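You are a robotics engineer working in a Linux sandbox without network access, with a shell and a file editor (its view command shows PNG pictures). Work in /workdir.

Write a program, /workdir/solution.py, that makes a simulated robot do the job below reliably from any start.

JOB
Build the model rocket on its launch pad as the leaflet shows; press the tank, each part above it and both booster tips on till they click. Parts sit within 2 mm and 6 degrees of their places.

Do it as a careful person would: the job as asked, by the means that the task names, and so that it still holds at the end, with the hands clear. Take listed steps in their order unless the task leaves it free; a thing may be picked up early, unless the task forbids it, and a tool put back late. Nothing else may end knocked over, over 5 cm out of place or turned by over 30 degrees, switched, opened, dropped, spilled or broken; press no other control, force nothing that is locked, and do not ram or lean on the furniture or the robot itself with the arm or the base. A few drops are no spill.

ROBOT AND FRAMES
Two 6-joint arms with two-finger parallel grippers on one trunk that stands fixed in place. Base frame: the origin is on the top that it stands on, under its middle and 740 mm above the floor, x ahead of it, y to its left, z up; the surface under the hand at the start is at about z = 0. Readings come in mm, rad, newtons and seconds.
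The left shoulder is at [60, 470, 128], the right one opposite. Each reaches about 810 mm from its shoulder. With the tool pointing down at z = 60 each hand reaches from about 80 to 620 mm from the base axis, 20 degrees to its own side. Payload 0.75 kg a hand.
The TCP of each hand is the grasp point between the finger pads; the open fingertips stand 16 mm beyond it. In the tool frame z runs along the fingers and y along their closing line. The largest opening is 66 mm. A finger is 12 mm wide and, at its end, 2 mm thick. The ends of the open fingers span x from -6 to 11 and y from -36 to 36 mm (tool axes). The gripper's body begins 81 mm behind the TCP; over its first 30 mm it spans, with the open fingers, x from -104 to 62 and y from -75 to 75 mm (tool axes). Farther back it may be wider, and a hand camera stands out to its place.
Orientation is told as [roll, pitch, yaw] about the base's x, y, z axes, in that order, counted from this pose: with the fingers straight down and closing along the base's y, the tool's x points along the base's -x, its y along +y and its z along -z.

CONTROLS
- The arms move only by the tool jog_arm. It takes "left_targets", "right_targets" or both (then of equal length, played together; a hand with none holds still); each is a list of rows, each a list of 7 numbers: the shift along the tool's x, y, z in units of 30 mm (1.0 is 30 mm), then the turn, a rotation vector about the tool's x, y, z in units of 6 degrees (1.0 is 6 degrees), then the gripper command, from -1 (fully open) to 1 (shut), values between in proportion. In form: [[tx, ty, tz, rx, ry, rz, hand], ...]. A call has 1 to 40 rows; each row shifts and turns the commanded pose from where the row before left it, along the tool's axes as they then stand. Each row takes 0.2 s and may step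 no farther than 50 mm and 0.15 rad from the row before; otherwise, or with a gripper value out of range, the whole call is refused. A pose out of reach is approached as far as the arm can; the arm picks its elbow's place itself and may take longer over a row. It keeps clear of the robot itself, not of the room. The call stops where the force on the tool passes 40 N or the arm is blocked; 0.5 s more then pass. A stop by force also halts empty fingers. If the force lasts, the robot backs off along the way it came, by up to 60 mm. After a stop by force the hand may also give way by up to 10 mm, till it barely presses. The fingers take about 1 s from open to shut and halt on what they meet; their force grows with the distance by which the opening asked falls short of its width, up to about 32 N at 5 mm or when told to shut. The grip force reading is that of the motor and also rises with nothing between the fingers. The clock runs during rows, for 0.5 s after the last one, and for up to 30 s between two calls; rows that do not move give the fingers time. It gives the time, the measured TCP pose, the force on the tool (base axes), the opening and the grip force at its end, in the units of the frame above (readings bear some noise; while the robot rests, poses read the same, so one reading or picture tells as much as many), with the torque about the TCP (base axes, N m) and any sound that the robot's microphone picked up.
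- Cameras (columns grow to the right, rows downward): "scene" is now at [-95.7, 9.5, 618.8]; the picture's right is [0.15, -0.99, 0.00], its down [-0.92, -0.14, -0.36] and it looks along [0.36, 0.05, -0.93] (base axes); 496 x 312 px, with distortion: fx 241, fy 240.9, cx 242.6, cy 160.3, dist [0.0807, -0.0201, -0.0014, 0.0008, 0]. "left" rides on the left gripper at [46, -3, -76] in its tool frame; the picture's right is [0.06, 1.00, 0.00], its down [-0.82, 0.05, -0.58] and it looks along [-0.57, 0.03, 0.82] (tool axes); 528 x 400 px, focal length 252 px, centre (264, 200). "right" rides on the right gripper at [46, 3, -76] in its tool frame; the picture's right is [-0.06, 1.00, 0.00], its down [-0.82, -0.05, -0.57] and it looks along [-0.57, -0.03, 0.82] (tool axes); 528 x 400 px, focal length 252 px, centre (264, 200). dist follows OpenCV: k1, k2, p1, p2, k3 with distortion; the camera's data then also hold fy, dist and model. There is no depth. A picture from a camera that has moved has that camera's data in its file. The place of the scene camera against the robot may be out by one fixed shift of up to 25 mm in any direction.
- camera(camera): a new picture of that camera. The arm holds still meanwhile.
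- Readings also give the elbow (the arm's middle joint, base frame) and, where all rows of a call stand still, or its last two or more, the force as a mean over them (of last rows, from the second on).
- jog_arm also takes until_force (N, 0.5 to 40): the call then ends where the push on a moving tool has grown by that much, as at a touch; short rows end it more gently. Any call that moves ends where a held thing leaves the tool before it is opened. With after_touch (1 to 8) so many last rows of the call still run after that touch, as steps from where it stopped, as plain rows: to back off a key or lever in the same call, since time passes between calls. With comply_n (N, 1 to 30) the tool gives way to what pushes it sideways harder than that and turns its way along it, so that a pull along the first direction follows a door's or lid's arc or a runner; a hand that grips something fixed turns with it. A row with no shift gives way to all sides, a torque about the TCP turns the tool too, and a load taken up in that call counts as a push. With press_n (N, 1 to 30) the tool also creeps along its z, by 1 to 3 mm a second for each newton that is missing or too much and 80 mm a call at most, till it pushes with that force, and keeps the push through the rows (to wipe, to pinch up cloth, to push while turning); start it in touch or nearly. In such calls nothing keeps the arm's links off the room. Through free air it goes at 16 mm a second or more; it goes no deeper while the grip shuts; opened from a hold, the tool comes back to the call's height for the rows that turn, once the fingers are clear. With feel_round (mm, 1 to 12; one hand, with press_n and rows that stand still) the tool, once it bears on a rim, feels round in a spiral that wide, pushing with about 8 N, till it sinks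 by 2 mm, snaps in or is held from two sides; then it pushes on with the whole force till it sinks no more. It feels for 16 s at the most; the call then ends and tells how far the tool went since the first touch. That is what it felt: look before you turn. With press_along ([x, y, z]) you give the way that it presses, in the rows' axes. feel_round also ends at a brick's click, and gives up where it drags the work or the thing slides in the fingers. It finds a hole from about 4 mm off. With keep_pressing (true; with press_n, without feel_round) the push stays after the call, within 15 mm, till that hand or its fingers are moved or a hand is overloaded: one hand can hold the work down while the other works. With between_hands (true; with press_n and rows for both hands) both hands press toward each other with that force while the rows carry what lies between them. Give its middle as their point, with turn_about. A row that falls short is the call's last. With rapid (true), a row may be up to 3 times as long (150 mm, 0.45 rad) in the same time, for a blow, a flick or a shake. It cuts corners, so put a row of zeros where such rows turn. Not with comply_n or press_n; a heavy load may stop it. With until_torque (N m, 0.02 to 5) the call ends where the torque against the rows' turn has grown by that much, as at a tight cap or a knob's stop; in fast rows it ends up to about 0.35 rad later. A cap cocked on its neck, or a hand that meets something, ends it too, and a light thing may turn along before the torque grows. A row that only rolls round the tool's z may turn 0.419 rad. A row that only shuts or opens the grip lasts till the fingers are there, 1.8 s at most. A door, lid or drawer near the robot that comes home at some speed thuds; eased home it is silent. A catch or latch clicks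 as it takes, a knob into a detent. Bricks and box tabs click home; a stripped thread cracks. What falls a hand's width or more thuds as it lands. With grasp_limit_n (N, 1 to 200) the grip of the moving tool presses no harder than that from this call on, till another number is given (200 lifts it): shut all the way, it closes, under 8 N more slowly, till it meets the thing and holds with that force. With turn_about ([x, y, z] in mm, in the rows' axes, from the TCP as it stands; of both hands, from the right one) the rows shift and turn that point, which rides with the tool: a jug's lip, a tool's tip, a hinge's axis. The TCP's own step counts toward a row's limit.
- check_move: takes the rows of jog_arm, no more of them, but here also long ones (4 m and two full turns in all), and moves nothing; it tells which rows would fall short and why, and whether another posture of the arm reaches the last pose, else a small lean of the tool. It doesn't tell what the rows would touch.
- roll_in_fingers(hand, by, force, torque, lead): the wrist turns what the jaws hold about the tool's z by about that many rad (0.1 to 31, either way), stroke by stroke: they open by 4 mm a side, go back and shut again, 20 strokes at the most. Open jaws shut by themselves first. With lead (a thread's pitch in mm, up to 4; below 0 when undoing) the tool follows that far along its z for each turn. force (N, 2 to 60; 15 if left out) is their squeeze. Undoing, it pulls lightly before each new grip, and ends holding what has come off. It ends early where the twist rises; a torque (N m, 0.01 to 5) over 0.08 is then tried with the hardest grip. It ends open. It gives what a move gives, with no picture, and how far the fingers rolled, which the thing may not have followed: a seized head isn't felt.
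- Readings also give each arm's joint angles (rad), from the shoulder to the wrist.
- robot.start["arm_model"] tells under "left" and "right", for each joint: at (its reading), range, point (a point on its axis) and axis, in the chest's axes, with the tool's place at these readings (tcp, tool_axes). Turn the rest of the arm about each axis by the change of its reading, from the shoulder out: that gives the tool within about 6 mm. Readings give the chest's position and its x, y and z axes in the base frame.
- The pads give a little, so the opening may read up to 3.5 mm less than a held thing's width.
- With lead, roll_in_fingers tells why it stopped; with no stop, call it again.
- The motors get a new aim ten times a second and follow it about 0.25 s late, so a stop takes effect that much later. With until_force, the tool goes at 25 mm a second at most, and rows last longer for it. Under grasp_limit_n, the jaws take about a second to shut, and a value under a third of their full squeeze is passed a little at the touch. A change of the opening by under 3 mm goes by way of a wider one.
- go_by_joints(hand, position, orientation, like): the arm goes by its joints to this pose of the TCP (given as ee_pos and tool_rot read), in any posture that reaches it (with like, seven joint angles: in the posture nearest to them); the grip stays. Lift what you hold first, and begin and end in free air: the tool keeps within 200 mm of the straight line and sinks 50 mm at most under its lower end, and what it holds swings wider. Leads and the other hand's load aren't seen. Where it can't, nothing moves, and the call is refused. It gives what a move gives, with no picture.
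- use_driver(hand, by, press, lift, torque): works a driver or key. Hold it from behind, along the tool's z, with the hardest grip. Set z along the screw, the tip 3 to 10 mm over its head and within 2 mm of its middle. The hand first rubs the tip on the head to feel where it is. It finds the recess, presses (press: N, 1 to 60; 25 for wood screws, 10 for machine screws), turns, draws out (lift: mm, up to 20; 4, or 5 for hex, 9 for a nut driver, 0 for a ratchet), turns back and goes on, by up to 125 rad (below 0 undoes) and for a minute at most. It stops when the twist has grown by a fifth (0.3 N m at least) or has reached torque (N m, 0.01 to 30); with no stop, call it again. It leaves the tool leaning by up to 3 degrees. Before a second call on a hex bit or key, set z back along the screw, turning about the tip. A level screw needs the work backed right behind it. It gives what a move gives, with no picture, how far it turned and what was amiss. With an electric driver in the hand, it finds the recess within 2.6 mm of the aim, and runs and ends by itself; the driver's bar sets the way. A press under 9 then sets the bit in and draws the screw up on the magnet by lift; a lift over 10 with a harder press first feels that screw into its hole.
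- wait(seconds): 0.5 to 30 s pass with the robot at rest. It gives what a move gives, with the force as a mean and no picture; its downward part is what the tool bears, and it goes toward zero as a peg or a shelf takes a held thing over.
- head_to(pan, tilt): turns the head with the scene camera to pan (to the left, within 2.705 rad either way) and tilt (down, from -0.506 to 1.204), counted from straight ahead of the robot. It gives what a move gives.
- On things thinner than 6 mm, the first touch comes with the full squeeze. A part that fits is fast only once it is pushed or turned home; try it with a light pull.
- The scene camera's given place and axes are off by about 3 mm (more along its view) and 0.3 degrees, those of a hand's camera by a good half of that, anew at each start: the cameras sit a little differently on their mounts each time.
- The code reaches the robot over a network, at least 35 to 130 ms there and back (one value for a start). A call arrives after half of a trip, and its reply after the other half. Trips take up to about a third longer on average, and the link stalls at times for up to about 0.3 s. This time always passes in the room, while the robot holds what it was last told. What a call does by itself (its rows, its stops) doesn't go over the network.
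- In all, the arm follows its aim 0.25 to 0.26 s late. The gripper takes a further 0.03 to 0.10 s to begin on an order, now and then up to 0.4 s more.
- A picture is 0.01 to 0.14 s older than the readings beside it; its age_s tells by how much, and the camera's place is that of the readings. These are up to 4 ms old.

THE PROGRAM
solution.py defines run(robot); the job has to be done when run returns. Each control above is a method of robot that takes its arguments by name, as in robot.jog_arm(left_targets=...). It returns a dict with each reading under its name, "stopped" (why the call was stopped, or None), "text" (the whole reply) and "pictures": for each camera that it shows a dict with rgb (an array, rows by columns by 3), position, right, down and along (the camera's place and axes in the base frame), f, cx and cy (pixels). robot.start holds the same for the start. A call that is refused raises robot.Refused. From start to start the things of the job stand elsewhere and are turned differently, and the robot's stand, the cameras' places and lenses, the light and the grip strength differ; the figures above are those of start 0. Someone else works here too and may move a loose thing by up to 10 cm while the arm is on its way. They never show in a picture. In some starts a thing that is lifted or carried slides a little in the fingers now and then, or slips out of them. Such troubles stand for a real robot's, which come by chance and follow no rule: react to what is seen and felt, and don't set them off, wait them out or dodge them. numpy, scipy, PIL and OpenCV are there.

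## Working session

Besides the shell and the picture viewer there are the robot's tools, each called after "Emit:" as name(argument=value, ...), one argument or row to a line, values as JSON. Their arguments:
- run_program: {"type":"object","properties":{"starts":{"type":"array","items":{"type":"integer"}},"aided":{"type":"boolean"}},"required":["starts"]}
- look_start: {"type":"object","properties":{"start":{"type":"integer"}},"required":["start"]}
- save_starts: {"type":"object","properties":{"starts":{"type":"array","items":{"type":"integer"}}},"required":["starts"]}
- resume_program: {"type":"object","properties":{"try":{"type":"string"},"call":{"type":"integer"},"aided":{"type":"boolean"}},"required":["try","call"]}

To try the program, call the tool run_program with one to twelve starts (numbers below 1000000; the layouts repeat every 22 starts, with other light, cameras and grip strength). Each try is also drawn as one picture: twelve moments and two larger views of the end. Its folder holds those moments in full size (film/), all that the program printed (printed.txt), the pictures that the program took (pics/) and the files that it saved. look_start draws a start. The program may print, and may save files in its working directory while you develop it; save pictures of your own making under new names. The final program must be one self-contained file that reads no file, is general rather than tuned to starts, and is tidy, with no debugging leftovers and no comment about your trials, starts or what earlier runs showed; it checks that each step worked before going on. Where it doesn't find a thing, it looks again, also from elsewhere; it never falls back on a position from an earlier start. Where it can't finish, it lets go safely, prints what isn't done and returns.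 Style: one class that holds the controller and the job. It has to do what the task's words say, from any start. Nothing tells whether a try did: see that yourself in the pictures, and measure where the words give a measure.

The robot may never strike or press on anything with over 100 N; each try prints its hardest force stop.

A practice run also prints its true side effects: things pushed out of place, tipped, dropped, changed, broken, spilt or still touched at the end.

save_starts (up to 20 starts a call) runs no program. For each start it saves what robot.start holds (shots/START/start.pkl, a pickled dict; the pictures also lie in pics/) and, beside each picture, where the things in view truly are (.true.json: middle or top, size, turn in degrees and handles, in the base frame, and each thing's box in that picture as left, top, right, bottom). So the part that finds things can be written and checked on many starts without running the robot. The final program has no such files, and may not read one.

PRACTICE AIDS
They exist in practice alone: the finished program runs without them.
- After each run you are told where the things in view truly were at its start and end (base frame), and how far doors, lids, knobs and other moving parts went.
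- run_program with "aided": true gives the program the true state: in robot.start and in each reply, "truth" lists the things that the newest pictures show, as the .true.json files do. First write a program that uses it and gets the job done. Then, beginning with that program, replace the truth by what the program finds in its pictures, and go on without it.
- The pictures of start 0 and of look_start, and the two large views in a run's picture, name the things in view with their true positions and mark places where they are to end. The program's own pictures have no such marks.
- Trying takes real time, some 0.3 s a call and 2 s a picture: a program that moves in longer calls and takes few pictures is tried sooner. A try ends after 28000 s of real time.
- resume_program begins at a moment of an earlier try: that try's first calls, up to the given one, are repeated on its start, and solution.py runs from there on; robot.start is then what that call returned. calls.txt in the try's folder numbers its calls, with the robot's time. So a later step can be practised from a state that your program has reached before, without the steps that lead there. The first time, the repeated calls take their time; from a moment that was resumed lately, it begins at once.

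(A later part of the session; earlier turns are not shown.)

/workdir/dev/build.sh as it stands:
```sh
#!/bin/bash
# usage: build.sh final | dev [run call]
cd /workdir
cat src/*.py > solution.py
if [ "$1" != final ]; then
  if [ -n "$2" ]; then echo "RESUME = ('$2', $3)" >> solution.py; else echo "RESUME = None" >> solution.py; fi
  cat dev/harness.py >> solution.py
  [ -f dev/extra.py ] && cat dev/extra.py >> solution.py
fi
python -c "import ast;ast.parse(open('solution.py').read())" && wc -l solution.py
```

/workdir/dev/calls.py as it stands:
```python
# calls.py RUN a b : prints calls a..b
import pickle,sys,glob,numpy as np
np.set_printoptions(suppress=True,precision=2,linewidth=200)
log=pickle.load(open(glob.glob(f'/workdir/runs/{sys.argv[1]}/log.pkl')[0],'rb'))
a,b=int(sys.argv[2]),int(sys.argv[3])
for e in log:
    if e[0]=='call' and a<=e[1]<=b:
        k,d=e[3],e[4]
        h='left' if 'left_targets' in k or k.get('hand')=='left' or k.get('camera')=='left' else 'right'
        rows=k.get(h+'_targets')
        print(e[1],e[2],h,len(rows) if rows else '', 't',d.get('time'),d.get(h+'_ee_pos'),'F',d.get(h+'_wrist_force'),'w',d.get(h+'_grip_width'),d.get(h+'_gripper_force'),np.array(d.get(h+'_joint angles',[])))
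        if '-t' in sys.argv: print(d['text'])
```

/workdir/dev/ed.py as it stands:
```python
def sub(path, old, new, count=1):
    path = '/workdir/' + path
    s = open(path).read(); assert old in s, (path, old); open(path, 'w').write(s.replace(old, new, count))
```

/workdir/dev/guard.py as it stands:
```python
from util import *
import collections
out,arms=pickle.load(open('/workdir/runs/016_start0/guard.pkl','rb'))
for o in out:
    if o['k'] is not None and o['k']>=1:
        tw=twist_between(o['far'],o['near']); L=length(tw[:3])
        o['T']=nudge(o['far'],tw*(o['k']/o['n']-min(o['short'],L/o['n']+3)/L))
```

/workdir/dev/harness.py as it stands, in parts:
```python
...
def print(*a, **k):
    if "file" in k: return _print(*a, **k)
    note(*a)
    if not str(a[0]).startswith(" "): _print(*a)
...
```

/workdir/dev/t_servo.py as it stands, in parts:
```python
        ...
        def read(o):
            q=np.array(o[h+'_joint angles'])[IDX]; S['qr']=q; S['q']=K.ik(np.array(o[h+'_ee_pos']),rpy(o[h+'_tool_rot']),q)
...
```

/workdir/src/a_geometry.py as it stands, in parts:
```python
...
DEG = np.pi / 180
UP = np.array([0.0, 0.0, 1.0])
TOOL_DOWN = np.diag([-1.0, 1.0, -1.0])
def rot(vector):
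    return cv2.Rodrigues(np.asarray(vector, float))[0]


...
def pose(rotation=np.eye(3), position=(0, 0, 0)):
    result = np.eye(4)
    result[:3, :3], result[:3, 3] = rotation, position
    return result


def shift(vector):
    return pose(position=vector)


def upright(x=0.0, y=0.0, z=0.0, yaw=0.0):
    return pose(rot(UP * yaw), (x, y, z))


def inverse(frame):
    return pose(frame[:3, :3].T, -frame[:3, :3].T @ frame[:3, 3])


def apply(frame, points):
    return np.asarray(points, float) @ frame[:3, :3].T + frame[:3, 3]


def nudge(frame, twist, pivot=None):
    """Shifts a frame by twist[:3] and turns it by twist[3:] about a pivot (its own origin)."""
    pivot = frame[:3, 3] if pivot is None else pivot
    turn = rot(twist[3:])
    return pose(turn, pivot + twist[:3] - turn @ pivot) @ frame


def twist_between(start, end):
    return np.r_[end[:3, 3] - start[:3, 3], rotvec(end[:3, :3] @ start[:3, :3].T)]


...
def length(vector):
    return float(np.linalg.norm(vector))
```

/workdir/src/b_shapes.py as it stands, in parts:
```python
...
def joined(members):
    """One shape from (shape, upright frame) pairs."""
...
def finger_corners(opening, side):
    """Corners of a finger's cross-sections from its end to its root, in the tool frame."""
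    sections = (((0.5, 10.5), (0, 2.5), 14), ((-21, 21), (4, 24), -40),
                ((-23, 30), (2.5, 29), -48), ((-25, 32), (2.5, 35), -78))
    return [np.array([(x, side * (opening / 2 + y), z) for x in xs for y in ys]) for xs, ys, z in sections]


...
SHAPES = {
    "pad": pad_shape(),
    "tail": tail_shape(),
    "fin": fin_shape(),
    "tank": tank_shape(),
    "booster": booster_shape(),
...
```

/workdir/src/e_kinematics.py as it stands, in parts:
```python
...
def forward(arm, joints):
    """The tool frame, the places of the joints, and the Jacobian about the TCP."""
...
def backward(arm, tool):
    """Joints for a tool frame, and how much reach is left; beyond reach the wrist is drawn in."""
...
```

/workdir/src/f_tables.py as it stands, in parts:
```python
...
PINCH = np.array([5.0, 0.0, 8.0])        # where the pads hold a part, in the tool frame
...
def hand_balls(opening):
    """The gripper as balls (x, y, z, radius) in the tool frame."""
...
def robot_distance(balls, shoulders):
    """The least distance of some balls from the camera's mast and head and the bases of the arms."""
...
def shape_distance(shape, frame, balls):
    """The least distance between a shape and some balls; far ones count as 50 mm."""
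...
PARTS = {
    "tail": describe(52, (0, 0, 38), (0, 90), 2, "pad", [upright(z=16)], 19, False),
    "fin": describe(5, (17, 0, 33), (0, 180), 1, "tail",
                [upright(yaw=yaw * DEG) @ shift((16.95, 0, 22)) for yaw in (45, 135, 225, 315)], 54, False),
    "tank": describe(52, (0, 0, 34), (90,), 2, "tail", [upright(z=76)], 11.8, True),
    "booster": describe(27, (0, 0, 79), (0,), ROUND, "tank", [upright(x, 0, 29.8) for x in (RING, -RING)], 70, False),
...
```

```bash
cd /workdir/dev; cat > guard_fit.py <<'E'
exec(open('guard.py').read())
from scipy.optimize import least_squares
A=[Record(hand=h,**a) for h,a in zip(('left','right'),arms)]
data=[o for o in out if 'T' in o and 'body' in o['why']]
free=[o for o in out if o['k'] is None]
def old(o,T):
    arm=A[o['hand']=='right']; j=backward(arm,T)[0]; tool,places,_=forward(arm,j)
    hand=hand_balls(o['opening']); hand[:,:3]=apply(tool,hand[:,:3])
    fore=np.c_[np.linspace(places[2],places[4],10),np.full(10,40)]
    return robot_distance(hand,[a.shoulder for a in A]),robot_distance(fore,[])
if __name__=='__main__':
  for tag in ('yaw','theta','rand','mast'):
    d=np.array([old(o,o['T']) for o in data if o['tag'][0]==tag]); print(tag,np.percentile(d.min(1),[0,5,25,50,75,95,100]).round())
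  m=[o for o in data if o['tag'][0]=='mast']
  for o in sorted(m,key=lambda o:-min(old(o,o['T'])))[:60:3]+sorted(m,key=lambda o:min(old(o,o['T'])))[:20:3]:
    j=backward(A[1],o['T'])[0]; print(np.round(old(o,o['T'])),o['T'][:3,3].round(),'wrist',forward(A[1],j)[1][4].round(),'cam',apply(o['T'],(46,0,-76)).round())
E
python guard_fit.py
```

```text
yaw [-40. -26. -11.   2.   4.  12.  12.]
theta [-13. -13.  -5.   3.  15.  49.  68.]
rand [-50. -31. -16.  -0.  10.  20.  42.]
mast [-30. -23. -15.  -7.  -1.   6.  13.]
[13. 75.] [ 98. -40. 239.] wrist [ 22. -22. 423.] cam [111. -42. 327.]
[25. 12.] [ 49. 157. 187.] wrist [-23.  70. 353.] cam [ -3.  95. 224.]
[16. 10.] [120.  73. 123.] wrist [ -2.  79. 281.] cam [ 37.  77. 155.]
[23.  7.] [ 66. 166.  35.] wrist [ 16.  95. 215.] cam [ 23. 105.  84.]
[  6. 127.] [ 24. -69.  94.] wrist [127. -69. 266.] cam [103. -69. 136.]
[  4. 109.] [-39. -73. 259.] wrist [ 49. -46. 437.] cam [ 33. -50. 306.]
[ 4. 57.] [134.  98.  49.] wrist [ 73.  53. 234.] cam [145. 106. 137.]
[  3. 154.] [-55. -22. 317.] wrist [ 87. -72. 448.] cam [ 28. -51. 332.]
[  2. 131.] [  8. -40. 187.] wrist [106. -30. 361.] cam [ 85. -32. 230.]
[  2. 134.] [ -4.  51. 232.] wrist [102. -48. 369.] cam [ 59.  -8. 251.]
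[ 1. 76.] [ 15.  30. 242.] wrist [ 19.  17. 442.] cam [ 29. -19. 315.]
[  1. 139.] [-64. -48. 270.] wrist [  18. -157.  415.] cam [ -12. -116.  293.]
[ 1. 92.] [ 36. -76.  32.] wrist [ 136. -111.  202.] cam [ 111. -102.   72.]
[ 0. 64.] [137. -69.  87.] wrist [ 60. -51. 270.] cam [149. -72. 175.]
[ -0. 103.] [ 89. -27.  29.] wrist [ 112. -165.  171.] cam [ 103. -112.   51.]
[-1. 93.] [ 11.  25. 190.] wrist [ 58.  19. 384.] cam [-15.  29. 275.]
[ -1. 103.] [ 44.  30. 142.] wrist [ 83. -62. 315.] cam [ 75. -41. 185.]
[ -1. 109.] [  6. -38. 215.] wrist [ 67. -19. 404.] cam [-13. -44. 302.]
[-1. 72.] [  5. -85. 177.] wrist [ 31. -48. 371.] cam [ 41. -35. 241.]
[ -2. 120.] [61. -3. 52.] wrist [144.  10. 233.] cam [134.   8. 101.]
[-30.  17.] [ 37. -84.  86.] wrist [-33. -76. 273.] cam [-32. -76. 141.]
[-26.  11.] [ 94. -37. 114.] wrist [  8.  73. 257.] cam [ 41.  31. 136.]
[-24.  11.] [ 45.  10. 174.] wrist [-26.  52. 356.] cam [-18.  47. 225.]
[-23. -13.] [136.  99.  33.] wrist [ 20.  20. 175.] cam [65. 51. 55.]
[-23.  -9.] [107. -24. 101.] wrist [-10.  31. 253.] cam [ 31.  12. 129.]
[-22. -12.] [  92. -104.   52.] wrist [ 15.   7. 199.] cam [ 44. -33.  77.]
[-21.  54.] [ 28. -77.  86.] wrist [ 34. -63. 285.] cam [  11. -114.  165.]
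```

```bash
cd /workdir/dev; cat > guard_fit2.py <<'E'
exec(open('guard_fit.py').read().split("if __name__")[0])
def pack(o,T):
    arm=A[o['hand']=='right']; j=backward(arm,T)[0]; tool,places,_=forward(arm,j); return tool,np.linspace(places[2],places[4],10)
B=[pack(o,o['T']) for o in data]
# free samples: halfway and 12 mm before the boundary, and ends of free lines
F=[pack(o,nudge(o['far'],twist_between(o['far'],o['T'])*f)) for o in data[::3] for f in (0.5,0.8)]+[pack(o,nudge(o['far'],twist_between(o['far'],o['near'])*f)) for o in free for f in (0.7,0.85,1)]
Ts=np.array([b[0] for b in B+F]); Fo=np.array([b[1] for b in B+F]); nb=len(B)
def cyl(rad,z,R,H,soft=0):
    a,b=rad-R,z-H
    return np.hypot(np.maximum(a,0),np.maximum(b,0))+np.minimum(np.maximum(a,b),0)
def body(P,q):
    x,y,z=P[...,0],P[...,1],P[...,2]; dy=np.abs(y)-470; rad=np.hypot(x-60,dy)
    d=[cyl(rad,z,q[0],q[1]),cyl(rad,z,q[2],q[3])]
    e=np.maximum(np.stack([np.abs(x-q[4])-q[5],np.abs(dy)-q[6],z-q[7]]),0); d.append(np.linalg.norm(e,axis=0))
    d.append(np.hypot(0.93*(x+q[8]+q[9]*np.maximum(z-q[10],0)),y)-q[11])
    d.append(cyl(np.hypot(x,y),z,q[12],q[13]))
    d.append(np.linalg.norm([x+q[14],y,z-q[15]],axis=0)-q[16])
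    return np.array(d)
q0=np.array([92,80,60,150,-60,60,60,80,4,0.38,96,27,50,70,120,630,85.])
h0=np.array([(5,33,8,6),(0,40,-40,20),(0,55,-75,22),(45,15,-85,22),(-70,0,-100,25),(0,25,-110,30),(0,0,-150,35),(0,0,-195,35),(-25,45,-90,18)],float)
def dist(p,sel=slice(None),soft=1.5):
    q,h,rf=p[:17],p[17:-1].reshape(-1,4),p[-1]; h=np.vstack([h,h*(1,-1,1,1)])
    P=np.einsum('nij,kj->nki',Ts[sel,:3,:3],h[:,:3])+Ts[sel,None,:3,3]
    d=np.concatenate([body(P,q)-h[:,3],body(Fo[sel],q)[3:]-rf],2) if False else np.concatenate([(body(P,q)-h[:,3]).transpose(1,0,2).reshape(len(P),-1),(body(Fo[sel],q)[3:]-rf).transpose(1,0,2).reshape(len(P),-1)],1)
    m=d.min(1); return m-soft*np.log(np.exp(-(d-m[:,None])/soft).sum(1)) if soft else m
p0=np.r_[q0,h0.ravel(),40]
scale=np.r_[np.where(np.arange(17)==9,0.1,25),np.full(h0.size,25),10]
def res(p,soft):
    d=dist(p,soft=soft); return np.r_[d[:nb],np.minimum(d[nb:],0),(p-p0)/scale*2]
p=p0
for soft in (4,1.5,0.5):
    p=least_squares(res,p,args=(soft,),loss='soft_l1',f_scale=3,x_scale=scale,max_nfev=40).x
d=dist(p,soft=0); tags=np.array([o['tag'][0] for o in data])
for t in ('yaw','theta','rand','mast'): print(t,np.percentile(d[:nb][tags==t],[0,2,10,50,90,98,100]).round(1))
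print('free',np.percentile(d[nb:],[0,1,5]).round(1))
print(p[:17].round(2)); print(p[17:-1].reshape(-1,4).round()); print(p[-1])
pickle.dump(p,open('/tmp/guard_p.pkl','wb'))
E
time python guard_fit2.py
```

```text
yaw [0.3 0.3 0.3 0.3 0.3 0.3 0.3]
theta [0.3 0.3 0.3 0.3 0.3 0.3 0.3]
rand [0.3 0.3 0.3 0.3 0.3 0.6 2.7]
mast [-12.  -10.4  -4.6   0.1   5.3   8.4   9.9]
free [-3.4  0.3  0.3]
[ 92.    80.    58.13 141.4   21.01 181.52 146.17 176.83  -8.85   0.36  72.47  39.76  68.57  65.87 119.01 626.48  89.07]
[[   1.   34.   -1.   -3.]
 [   7.   40.  -28.   -0.]
 [  18.   63.  -81.   -8.]
 [  63.   14.  -89.  -18.]
 [ -94.   10. -110.   -1.]
 [ -21.   24.  -92.   -2.]
 [  -0.   -0. -151.   -1.]
 [   1.    0. -193.   -1.]
 [ -10.   60.  -85.   -1.]]
20.819381669122258
real	2m52.315s
user	2m10.427s
sys	0m53.151s
```

```bash
cd /workdir/dev; python - <<'E'
from ed import sub
sub('dev/guard_fit2.py',"e=np.maximum(np.stack([np.abs(x-q[4])-q[5],np.abs(dy)-q[6],z-q[7]]),0); d.append(np.linalg.norm(e,axis=0))","e=np.stack([np.abs(x-q[4])-q[5],np.abs(dy)-q[6],z-q[7]]); d.append(np.linalg.norm(np.maximum(e,0),axis=0)+np.minimum(e.max(0),0))")
sub('dev/guard_fit2.py',"np.minimum(d[nb:],0),(p-p0)/scale*2]","np.minimum(d[nb:]-2,0),(p-p0)/scale*3,np.minimum(p[20:-1:4],0)*3]")
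sub('dev/guard_fit2.py',"for soft in (4,1.5,0.5):","for soft in (2,0.5):")
sub('dev/guard_fit2.py',"max_nfev=40","max_nfev=25")
E
export OMP_NUM_THREADS=1; time python guard_fit2.py
```

```text
yaw [-10.4  -8.2  -4.3  -1.    2.7   6.4   9.2]
theta [-7.  -6.1 -4.   0.2  1.6  6.2  7.6]
rand [-14.1  -8.7  -5.3   0.3   6.5  12.5  22.5]
mast [-11.1  -9.6  -4.4   0.3   6.    9.3  10.5]
free [-9.  -1.1  5.8]
[124.4   99.69  67.21 149.59 -71.01  75.05  77.96 109.06  -8.41   0.36  75.43  35.04  64.69  67.66 120.1  630.57  84.38]
[[   1.   33.    2.   -1.]
 [   7.   43.  -35.    5.]
 [  11.   59.  -84.    4.]
 [  44.    8.  -81.    1.]
 [ -90.    7. -117.    9.]
 [  -3.   22. -101.   17.]
 [  -0.   -9. -137.   19.]
 [  15.    0. -178.   10.]
 [ -21.   56.  -48.   -6.]]
24.106784760796373
real	1m26.355s
user	1m0.526s
sys	0m25.720s
```

```bash
cd /workdir/dev; cat > guard_fit3.py <<'E'
exec(open('guard_fit2.py').read().split("q0=")[0])
fing=np.vstack([np.vstack(finger_corners(66,s)) for s in (1,-1)]); fing=np.vstack([fing]+[(a+b)/2 for s in (1,-1) for a,b in [finger_corners(66,s)[:2]]])
fing=np.c_[fing,np.zeros(len(fing))]
q0=np.array([112,100,57,142,-70,65,68,100,-8,0.36,75,25,55,60,120,630,75.])
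h0=np.array([(5,45,-98,25),(46,8,-85,18),(-50,0,-108,20),(-88,0,-116,16),(0,0,-110,45),(0,0,-145,38),(0,0,-190,35)],float)
def dist(p,soft=1.5):
    q,h,rf=p[:17],p[17:-1].reshape(-1,4),p[-1]; h=np.vstack([h,h*(1,-1,1,1),fing])
    P=Ts[:,None,:3,3]+(Ts[:,:3,:3]@h[:,:3].T).transpose(0,2,1)
    d=np.concatenate([(body(P,q).min(0)-h[:,3]),(body(Fo,q)[3:].min(0)-rf)],1)
    m=d.min(1); return m-soft*np.log(np.exp(-(d-m[:,None])/soft).sum(1)) if soft else m
p0=np.r_[q0,h0.ravel(),35]
scale=np.r_[np.where(np.arange(17)==9,0.1,25),np.full(h0.size,6),10]
def res(p,soft):
    d=dist(p,soft=soft); return np.r_[d[:nb],np.minimum(d[nb:]-2,0),(p-p0)/scale*3]
p=p0
for soft in (0.5,):
    p=least_squares(res,p,args=(soft,),loss='soft_l1',f_scale=3,x_scale=scale,max_nfev=25).x
d=dist(p,soft=0); tags=np.array([o['tag'][0] for o in data])
for t in ('yaw','theta','rand','mast'): print(t,np.percentile(d[:nb][tags==t],[0,2,10,50,90,98,100]).round(1))
print('free',np.percentile(d[nb:],[0,1,5]).round(1))
print(p[:17].round(2)); print(p[17:-1].reshape(-1,4).round()); print(p[-1])
for i in np.r_[np.argsort(-d[:nb])[:10],np.argsort(d[:nb])[:8]]:
    T=Ts[i]; rel=T[:3,3]-(60,470,0); print(tags[i],d[i].round(),T[:3,3].round(),'r %.0f th %.0f'%(length(rel[:2]),np.arctan2(rel[1],rel[0])/DEG),'base in tool',apply(inverse(T),(60,470,100)).round(), 'lean %.0f'%(-np.arcsin(T[2,0])/DEG))
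E
export OMP_NUM_THREADS=1; time python guard_fit3.py
```

```text
yaw [-14.7 -11.3  -6.3  -2.    2.7   5.9   6.9]
theta [-6.4 -5.9 -4.   0.6  2.6  3.7  4.5]
rand [-16.3  -8.8  -4.8   0.6   6.   10.4  29. ]
mast [-10.5  -9.4  -5.2   0.1   5.4   9.7  11.9]
free [-4.2  0.8  5.7]
[114.27  89.33  58.63 135.89 -63.15  71.86  66.43  98.51 -12.91   0.35  69.94  20.16  54.93  55.95 120.34 631.19  73.59]
[[  -3.   54.  -92.   24.]
 [  73.   18.  -82.   -9.]
 [ -49.    1. -109.   14.]
 [ -90.    5. -115.   21.]
 [  -3.    0. -103.   40.]
 [  -2.    1. -141.   36.]
 [  -3.   -0. -189.   31.]]
35.34095981430036
rand 29.0 [132. 359. 121.] r 133 th -57 base in tool [-130.  -25.  -24.] lean -20
rand 26.0 [ 43. 328. 105.] r 143 th -97 base in tool [-131.  -42.  -41.] lean -19
rand 19.0 [134. 305. 128.] r 181 th -66 base in tool [ 105.  -87. -122.] lean 59
rand 18.0 [232. 475. 112.] r 172 th 2 base in tool [ 108.   68. -116.] lean 51
rand 15.0 [ 64. 302. 123.] r 168 th -89 base in tool [ 117.   64. -105.] lean 51
rand 15.0 [ 78. 350. 127.] r 121 th -82 base in tool [ 90.  82. -22.] lean 31
rand 14.0 [246. 322.  65.] r 238 th -38 base in tool [ 105.   20. -215.] lean 55
rand 14.0 [188. 443. 117.] r 131 th -12 base in tool [111.  42. -57.] lean 35
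rand 14.0 [183. 438. 122.] r 127 th -15 base in tool [112. -40. -50.] lean 34
mast 12.0 [ 35. -59. 102.] r 529 th -93 base in tool [  16. -529.   -5.] lean 25
rand -16.0 [156. 290.  51.] r 204 th -62 base in tool [  56. -118. -164.] lean 54
rand -16.0 [121. 373.  18.] r 114 th -58 base in tool [138. -16. -21.] lean -27
yaw -15.0 [141. 330.  20.] r 162 th -60 base in tool [ 115. -114.  -80.] lean -0
rand -14.0 [114. 356.  24.] r 126 th -65 base in tool [-123.   68.   44.] lean 55
yaw -14.0 [135. 340.  20.] r 150 th -60 base in tool [130. -75. -80.] lean -0
rand -12.0 [188. 433.  22.] r 133 th -16 base in tool [-120.  -88.   40.] lean 57
rand -11.0 [175. 446.  23.] r 118 th -12 base in tool [140.  13.  -2.] lean -32
yaw -11.0 [129. 350.  20.] r 138 th -60 base in tool [133. -36. -80.] lean -0
real	0m44.279s
user	0m29.972s
sys	0m14.152s
```

```bash
cd /workdir/dev; ./build.sh dev >/dev/null; cat > t_fin.py <<'E'
from util import *
rocket=joined([(SHAPES['pad'],np.eye(4)),(SHAPES['tail'],upright(z=16))])
seat=PARTS['fin'].seats[0]
def gap(turn,lean,off=(0,0,0),hold=(17,0,33),opening=5,up=0):
    G=pose(rot(UP*turn*DEG)@rot((0,-lean*DEG,0))@TOOL_DOWN,hold)@shift(-PINCH-np.array(off))
    h=hand_balls(opening); h[:,:3]=apply(shift(UP*up)@seat@G,h[:,:3]); return shape_distance(rocket,np.eye(4),h)
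print('jam3',gap(180,20.7,(1.5,0,-4.2)),[round(gap(180,20.7,(1.5,0,-4.2),up=u),1) for u in range(0,35,5)],'jam4',[round(gap(0,0,(-1,0,-2.2),up=u),1) for u in range(0,35,5)],'ok',gap(0,-10,(-1.3,0,-1.8)),gap(180,20,(.5,0,-.3)))
for hold in ((17,0,33),(20,0,33),(22,0,31),(21,0,35),(24,0,30)):
    print(hold,[(t,l,round(gap(t,l,hold=hold,opening=15),1),round(gap(t,l,hold=hold),1)) for t in (0,180) for l in (-30,-20,-10,0,10,20,30,40) if gap(t,l,hold=hold)>-2])
E
python t_fin.py; python calls.py 015_start28 187 190;  python calls.py 015_start28 205 207; grep -h "grip fin True" ../runs/01[45]*/trace.txt | sed 's/.*hold \[\([^]]*\)\] axis \[\([^]]*\)\].*/\1 \2/' | python -c "
import sys,numpy as np
a=np.array([[float(x) for x in l.split()] for l in sys.stdin])
for lo,hi in((-35,-15),(-15,-5),(-5,5),(5,15),(15,35)):
  b=a[(a[:,3]>lo)&(a[:,3]<=hi)]
  if len(b): print(lo,hi,len(b),b.mean(0).round(1),b.std(0).round(1),b.min(0),b.max(0))"
```

```text
jam3 -1.5104275815662795 [np.float64(-1.5), np.float64(-1.4), np.float64(-1.4), np.float64(-1.4), np.float64(-1.3), np.float64(-1.3), np.float64(0.2)] jam4 [np.float64(-2.6), np.float64(-1.9), np.float64(-1.1), np.float64(0.2), np.float64(0.4), np.float64(1.9), np.float64(1.9)] ok -0.16321438441369907 0.5600755248780054
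(17, 0, 33) [(0, -30, np.float64(0.9), np.float64(-0.1)), (0, -20, np.float64(1.6), np.float64(0.7)), (0, -10, np.float64(2.5), np.float64(1.4)), (0, 0, np.float64(0.2), np.float64(-1.6)), (180, 20, np.float64(2.5), np.float64(1.1)), (180, 30, np.float64(1.7), np.float64(0.8)), (180, 40, np.float64(1.1), np.float64(0.2))]
(20, 0, 33) [(0, -30, np.float64(3.6), np.float64(2.9)), (0, -20, np.float64(4.4), np.float64(3.7)), (0, -10, np.float64(5.3), np.float64(4.4)), (0, 0, np.float64(2.9), np.float64(1.4)), (0, 10, np.float64(0.5), np.float64(-1.2)), (180, 10, np.float64(2.3), np.float64(0.8)), (180, 20, np.float64(5.2), np.float64(4.1)), (180, 30, np.float64(4.4), np.float64(3.8)), (180, 40, np.float64(3.9), np.float64(3.2))]
(22, 0, 31) [(0, -30, np.float64(5.5), np.float64(4.9)), (0, -20, np.float64(6.2), np.float64(5.7)), (0, -10, np.float64(7.1), np.float64(6.3)), (0, 0, np.float64(3.6), np.float64(1.9)), (0, 10, np.float64(-0.1), np.float64(-1.2)), (180, 0, np.float64(1.2), np.float64(-0.3)), (180, 10, np.float64(3.8), np.float64(2.8)), (180, 20, np.float64(7.1), np.float64(6.0)), (180, 30, np.float64(6.3), np.float64(5.8)), (180, 40, np.float64(5.7), np.float64(5.2))]
(21, 0, 35) [(0, -30, np.float64(4.6), np.float64(3.9)), (0, -20, np.float64(5.3), np.float64(4.7)), (0, -10, np.float64(6.2), np.float64(5.4)), (0, 0, np.float64(3.8), np.float64(2.4)), (0, 10, np.float64(1.4), np.float64(-0.2)), (180, 0, np.float64(0.4), np.float64(-1.3)), (180, 10, np.float64(3.2), np.float64(1.8)), (180, 20, np.float64(6.2), np.float64(5.1)), (180, 30, np.float64(5.4), np.float64(4.8)), (180, 40, np.float64(4.8), np.float64(4.2))]
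(24, 0, 30) [(0, -30, np.float64(7.3), np.float64(6.9)), (0, -20, np.float64(8.1), np.float64(7.7)), (0, -10, np.float64(9.0), np.float64(8.3)), (0, 0, np.float64(5.5), np.float64(3.9)), (0, 10, np.float64(1.7), np.float64(-0.1)), (180, 0, np.float64(0.6), np.float64(0.2)), (180, 10, np.float64(4.7), np.float64(3.1)), (180, 20, np.float64(8.9), np.float64(8.0)), (180, 30, np.float64(8.1), np.float64(7.8)), (180, 40, np.float64(7.6), np.float64(7.2))]
187 jog_arm right 2 t 296.8 [167.7, -117.7, 115.1] F [-1.1, -0.7, 3.9] w 3.6 32.7 [ 1.08 -0.    0.    2.01  0.43  1.   -1.36]
188 jog_arm right 2 t 297.9 [168.1, -117.2, 109.6] F [0.3, 1.6, 3.7] w 3.6 32.6 [ 1.08  0.01  0.    2.02  0.43  0.99 -1.37]
189 jog_arm right 7 t 299.9 [169.3, -116.0, 92.3] F [0.3, -1.2, 0.8] w 3.6 33.0 [ 1.07  0.04  0.    2.06  0.48  0.93 -1.43]
190 go_by_joints right  t 300.8 [169.2, -116.1, 92.4] F [-1.0, -0.6, -2.2] w 3.6 33.0 [ 1.07  0.04  0.    2.06  0.48  0.93 -1.43]
205 jog_arm right 2 t 323.0 [168.8, -116.3, 105.9] F [-1.9, -2.1, 1.9] w 3.6 33.3 [ 1.08  0.01  0.    2.04  0.44  0.95 -1.35]
206 jog_arm right 7 t 324.9 [169.1, -116.2, 92.2] F [0.3, -2.0, 1.8] w 4.0 32.8 [ 1.08  0.02  0.    2.08  0.48  0.89 -1.42]
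207 go_by_joints right  t 325.7 [169.0, -116.5, 92.4] F [-0.6, -1.9, -1.1] w 3.7 33.4 [ 1.08  0.02  0.    2.08  0.48  0.89 -1.42]
-35 -15 16 [  1.1   0.7  -2.2 -20.2  -0.1] [2.3 0.3 2.2 0.5 0.4] [ -3.    0.2  -5.3 -20.9  -0.9] [  4.5   1.1   0.9 -19.2   0.3]
-15 -5 7 [ -0.2   0.8  -0.5 -10.    0. ] [0.1 0.  0.6 0.2 0.1] [ -0.4   0.7  -1.5 -10.5  -0.1] [-0.1  0.8  0.1 -9.8  0.2]
-5 5 20 [ 0.5  0.1 -0.5  0.1 -0. ] [1.  0.9 1.1 0.3 0.1] [-1.  -1.3 -2.2 -0.5 -0.3] [2.  1.4 1.2 0.8 0.2]
5 15 158 [ 0.1 -0.2 -0.8  9.9  0.2] [0.8 1.  1.9 0.5 0.3] [-2.5 -2.6 -3.6  7.4 -0.7] [ 1.6  1.6 11.1 10.9  1.4]
15 35 2 [ 0.8 -0.4 -0.3 19.5  0. ] [0.  0.  0.2 0.2 0. ] [ 0.8 -0.5 -0.5 19.3 -0. ] [ 0.9 -0.4 -0.1 19.7 -0. ]
```

```bash
cd /workdir; ls; wc -l src/*; cat dev/build.sh; cat src/a_geometry.py src/b_shapes.py
```

```text
dev
old
pics
runs
shots
solution.py
src
start0
   83 src/a_geometry.py
  248 src/b_shapes.py
  187 src/c_vision.py
  119 src/d_colour.py
   91 src/e_kinematics.py
  104 src/f_tables.py
  204 src/g_class1.py
  242 src/g_class2.py
   87 src/g_class3.py
  262 src/g_class4.py
 1627 total
#!/bin/bash
# usage: build.sh final | dev [run call]
cd /workdir
cat src/*.py > solution.py
if [ "$1" != final ]; then
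  if [ -n "$2" ]; then echo "RESUME = ('$2', $3)" >> solution.py; else echo "RESUME = None" >> solution.py; fi
  cat dev/harness.py >> solution.py
  [ -f dev/extra.py ] && cat dev/extra.py >> solution.py
fi
python -c "import ast;ast.parse(open('solution.py').read())" && wc -l solution.py
"""Builds the model rocket on its launch pad with two arms and their cameras.

Colour templates find the parts roughly, and edge fits of their models locate them exactly. One
Kalman filter holds the places of all things together with the errors of both arms, so every
picture also calibrates the arm that took it. Lengths are in mm and angles in rad.
"""
from itertools import product
from types import SimpleNamespace as Record

import cv2
import numpy as np
from scipy.optimize import linear_sum_assignment
from scipy.spatial import ConvexHull
from scipy.spatial.transform import Rotation

# ---------------------------------------------------------------------------------- geometry

DEG = np.pi / 180
UP = np.array([0.0, 0.0, 1.0])
TOOL_DOWN = np.diag([-1.0, 1.0, -1.0])


def rot(vector):
    return cv2.Rodrigues(np.asarray(vector, float))[0]


def rotvec(matrix):
    return Rotation.from_matrix(matrix).as_rotvec()


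def pose(rotation=np.eye(3), position=(0, 0, 0)):
    result = np.eye(4)
    result[:3, :3], result[:3, 3] = rotation, position
    return result


def shift(vector):
    return pose(position=vector)


def upright(x=0.0, y=0.0, z=0.0, yaw=0.0):
    return pose(rot(UP * yaw), (x, y, z))


def inverse(frame):
    return pose(frame[:3, :3].T, -frame[:3, :3].T @ frame[:3, 3])


def apply(frame, points):
    return np.asarray(points, float) @ frame[:3, :3].T + frame[:3, 3]


def nudge(frame, twist, pivot=None):
    """Shifts a frame by twist[:3] and turns it by twist[3:] about a pivot (its own origin)."""
    pivot = frame[:3, 3] if pivot is None else pivot
    turn = rot(twist[3:])
    return pose(turn, pivot + twist[:3] - turn @ pivot) @ frame


def twist_between(start, end):
    return np.r_[end[:3, 3] - start[:3, 3], rotvec(end[:3, :3] @ start[:3, :3].T)]


def yaw_between(start, end):
    turn = end[:3, :3] @ start[:3, :3].T
    return np.arctan2(turn[1, 0], turn[0, 0])


def carried_to(offset):
    """Matrix that tells a small twist about a point that lies `offset` farther on."""
    result = np.eye(6)
    result[:3, 3:] = np.cross(np.eye(3), offset).T
    return result


def wrap(angle):
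    return (angle + np.pi) % (2 * np.pi) - np.pi


def length(vector):
    return float(np.linalg.norm(vector))


# ------------------------------------------------------------------------------------ shapes
# A shape has edge samples (points, tangents), samples of round walls whose outline depends on
# the view, solids that hide edges (cones, hulls), and coloured convex patches.

SAMPLE_SPACING = 2.4
RING = 40.6                              # from the tank's axis to that of a booster


def new_shape():
    return Record(points=[], tangents=[], walls=[], cones=[], hulls=[], patches=[])


def planes(points):
    return np.unique(ConvexHull(points).equations.round(5), axis=0)


def rectangle(a, b, z):
    return [(a, b, z), (-a, b, z), (-a, -b, z), (a, -b, z)]


def circle(radius, z, count, x=0.0, y=0.0):
    angles = (np.arange(count) + 0.5) * 2 * np.pi / count
    return np.c_[x + radius * np.cos(angles), y + radius * np.sin(angles), np.full(count, z)]


def add_edges(shape, corners, closed=False):
    corners = np.array(corners, float)
    for start, end in zip(corners, np.roll(corners, -1, 0) if closed else corners[1:]):
        count = int(np.ceil(length(end - start) / SAMPLE_SPACING))
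        shape.points += list(np.linspace(start, end, count + 2)[1:-1])
        shape.tangents += [end - start] * count


def add_circles(shape, circles, x=0.0):
    for radius, z in circles:
        points = circle(radius, z, int(np.clip(2 * np.pi * radius / SAMPLE_SPACING, 20, 100)), x)
        shape.points += list(points)
        shape.tangents += list(np.cross(UP, points - (x, 0, z)))


def add_lathe(shape, profile, colour=None, x=0.0, bore=0.0, smooth=False):
    """Adds a solid of revolution from (radius, height) pairs; its corners show unless smooth."""
    for (r0, z0), (r1, z1) in zip(profile, profile[1:]):
        if z1 > z0:
            shape.cones.append((x, 0, r0, z0, r1, z1, bore))
            slope = (r1 - r0) / (z1 - z0)
            heights = np.arange(z0 + 0.5, z1, 0.8)
            shape.walls += [(x, 0, r0 + slope * (z - z0), z, slope) for z in heights]
    add_circles(shape, profile[:1] if smooth else profile, x)
    if colour:
        shape.patches.append((colour, np.vstack([circle(r, z, 16, x) for r, z in profile])))


def add_block(shape, corners, colour=None):
    shape.hulls.append(planes(corners))
    if colour:
        shape.patches.append((colour, np.array(corners, float)))


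def add_peg(shape, colour, radius, foot, shoulder, top):
    add_lathe(shape, [(radius, foot), (radius, shoulder), (radius - 1.35, top)], colour)


def add_key(shape, colour, foot, shoulder, top):
    levels = [rectangle(11, 7.1, foot), rectangle(11, 7.1, shoulder), rectangle(9.05, 5.15, top)]
    add_block(shape, sum(levels, []), colour)
    for level in levels:
        add_edges(shape, level, closed=True)
    for upright_edge in zip(levels[0], levels[1]):
        add_edges(shape, upright_edge)


def finished(shape):
    for field, width in (("points", 3), ("tangents", 3), ("walls", 5), ("cones", 7)):
        setattr(shape, field, np.array(getattr(shape, field), float).reshape(-1, width))
    shape.tangents /= np.linalg.norm(shape.tangents, axis=1, keepdims=True)
    shape.corners = np.vstack([points for _, points in shape.patches])
    shape.solids = [planes(points) for _, points in shape.patches]
    shape.middle = (shape.corners.min(0) + shape.corners.max(0)) / 2
    shape.radius = np.linalg.norm(shape.corners - shape.middle, axis=1).max()
    shape.height = shape.corners[:, 2].max()
    return shape


def joined(members):
    """One shape from (shape, upright frame) pairs."""
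    whole = new_shape()
    for shape, frame in members:
        turn, offset = frame[:3, :3], frame[:3, 3]
        whole.points += list(apply(frame, shape.points))
        whole.tangents += list(shape.tangents @ turn.T)
        for field, heights in (("walls", [3]), ("cones", [3, 5])):
            rows = getattr(shape, field).copy()
            rows[:, :2] = rows[:, :2] @ turn[:2, :2].T + offset[:2]
            rows[:, heights] += offset[2]
            getattr(whole, field).extend(rows)
        whole.hulls += [hull @ inverse(frame) for hull in shape.hulls]
        whole.patches += [(colour, apply(frame, points)) for colour, points in shape.patches]
    return finished(whole)


def pad_shape():
    shape = new_shape()
    add_lathe(shape, [(72, 0), (72, 11.2), (68.1, 15.8)], "black")
    add_key(shape, "black", 15.8, 32.4, 35.2)
    return finished(shape)


def tail_shape():
    shape = new_shape()
    add_lathe(shape, [(26, 0), (26, 60)], "grey", smooth=True)
    rim = [point for point in circle(26, 60, 64) if abs(point[0] * point[1]) < 328]
    shape.points += rim
    shape.tangents += list(np.cross(UP, rim))
    add_key(shape, "grey", 60, 69.5, 71.8)
    half = [(25.85, 2.82), (21.95, 2.82), (21.95, 5.35), (16.55, 5.35)]
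    slot = [(x, y, 60) for x, y in half] + [(x, -y, 60) for x, y in half[::-1]]
    mouth = [slot[0], (25.85, 2.82, 6), (25.85, -2.82, 6), slot[-1]]
    for quarter in range(4):
        for outline in (slot, mouth):
            add_edges(shape, apply(upright(yaw=(45 + 90 * quarter) * DEG), outline))
    return finished(shape)


def tank_shape():
    shape = new_shape()
    add_lathe(shape, [(26, 0), (26, 57.8)], "white")
    add_circles(shape, [(26, 44.2), (26, 50)])
    shape.patches.append(("red", np.vstack([circle(25, z, 6) for z in (44, 50)])))
    add_peg(shape, "white", 11.6, 57.8, 65.7, 67)
    for x in (RING, -RING):
        add_lathe(shape, [(14.5, 9.3), (14.5, 23.3)], "white", x, bore=11.4)
        add_circles(shape, [(11.6, 9.3), (11.3, 23.3)], x)
    return finished(shape)


def stage_shape(colour, profile, peg_radius):
    shape = new_shape()
    add_lathe(shape, profile, colour)
    top = profile[-1][1]
    add_peg(shape, colour, peg_radius, top, top + 7.8, top + 9)
    return finished(shape)


def cone_shape(colour, radius, skirt, height):
    """A dome on a short skirt; its outline is sampled finely, as views from above need that."""
    shape = new_shape()
    rise = np.linspace(0, 0.999, 240)
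    radii, heights = radius * np.sqrt(1 - rise ** 2), skirt + rise * (height - skirt)
    add_lathe(shape, [(radius, 0), *zip(radii[::34], heights[::34])], colour, smooth=True)
    shape.walls = [wall for wall in shape.walls if wall[3] < skirt]
    shape.walls += [(0, 0, *wall) for wall in zip(radii, heights, np.gradient(radii, heights))]
    add_circles(shape, [(radius, skirt)])
    return finished(shape)


def booster_shape():
    shape = new_shape()
    add_lathe(shape, [(8.5, 0), (6, 9.6)], "black", smooth=True)
    add_lathe(shape, [(8.2, 9.6), (10.8, 13), (10.8, 70.3)], "orange")
    add_lathe(shape, [(13.5, 70.3), (13.5, 87.7)], "orange")
    add_peg(shape, "orange", 6.85, 87.7, 94.5, 96)
    return finished(shape)


def fin_shape():
    """The origin lies under the back of the bar, and x runs along the blade."""
    shape = new_shape()
    bar = [[(inset, 5 - inset, z), (inset, inset - 5, z), (4.6 - inset, inset - 5, z),
            (4.6 - inset, 5 - inset, z)] for inset, z in ((0, 54), (0, 2), (1.3, 0))]
    add_block(shape, sum(bar, []), "red")
    for level in bar:
        add_edges(shape, [level[3], *level[:3]])
    for upright_edge in zip(bar[0], bar[1]):
        add_edges(shape, upright_edge)
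    faces = [[(4.6, 2 * y, 54), (4.6, y, 54), (11.1, y, 54), (49.9, y, 17.8), (49.9, y, 2), (4.6, y, 2)]
             for y in (2.5, -2.5)]
    soles = [[(48.6, y, 0), (4.6, y, 0)] for y in (1.2, -1.2)]
    add_block(shape, faces[0][1:] + faces[1][1:] + soles[0] + soles[1], "red")
    for outline in faces + soles + list(zip(faces[0][2:4], faces[1][2:4])):
        add_edges(shape, outline)
    return finished(shape)


def rack_shape():
    shape = new_shape()
    add_block(shape, rectangle(35, 92, 0) + rectangle(35, 92, 5), "grey")
    add_edges(shape, rectangle(35, 92, 5), closed=True)
    return finished(shape)


def stand_shape():
    shape = new_shape()
    add_block(shape, rectangle(60, 28, 0) + rectangle(60, 28, 5), "grey")
    for x in (30, -30):
        add_lathe(shape, [(15, 5), (15, 35)], "grey", x)
    return finished(shape)


def leaflet_shape():
    """The origin lies under the middle of the front edge, and x runs to the back."""
    shape = new_shape()
    add_block(shape, [(x, y, z) for x, z in ((0, 0), (96.5, 265), (193, 0)) for y in (210, -210)], "white")
    return finished(shape)


def leaflet_foot_shape():
    """The leaflet's lowest strip with the table round it, by which it is found."""
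    shape = new_shape()
    add_block(shape, [(x, y, z) for x in (-25, 18) for y in (245, -245) for z in (-1, 0)], "table")
    add_block(shape, [(x, y, z) for x, z in ((0, 0), (18, 0), (9, 25)) for y in (210, -210)], "pale")
    return finished(shape)


def finger_corners(opening, side):
    """Corners of a finger's cross-sections from its end to its root, in the tool frame."""
    sections = (((0.5, 10.5), (0, 2.5), 14), ((-21, 21), (4, 24), -40),
                ((-23, 30), (2.5, 29), -48), ((-25, 32), (2.5, 35), -78))
    return [np.array([(x, side * (opening / 2 + y), z) for x in xs for y in ys]) for xs, ys, z in sections]


def fingers_shape(opening):
    shape = new_shape()
    for side in (1, -1):
        sections = finger_corners(opening, side)
        for pair in zip(sections, sections[1:]):
            add_block(shape, np.vstack(pair), "black")
    return finished(shape)


SHAPES = {
    "pad": pad_shape(),
    "tail": tail_shape(),
    "fin": fin_shape(),
    "tank": tank_shape(),
    "booster": booster_shape(),
    "tip": cone_shape("white", 13.5, 8.5, 30),
    "adapter": stage_shape("black", [(26, 0), (26, 10), (19, 22)], 11.1),
    "upper stage": stage_shape("blue", [(19, 0), (19, 40)], 9),
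    "nose": cone_shape("red", 19, 10.5, 48),
    "rack": rack_shape(),
    "stand": stand_shape(),
    "leaflet": leaflet_shape(),
}
LEAFLET_FOOT = leaflet_foot_shape()
RACK_PLACES = [shift((-24.5, y, 5)) for y in (-69, -23, 23, 69)]
```

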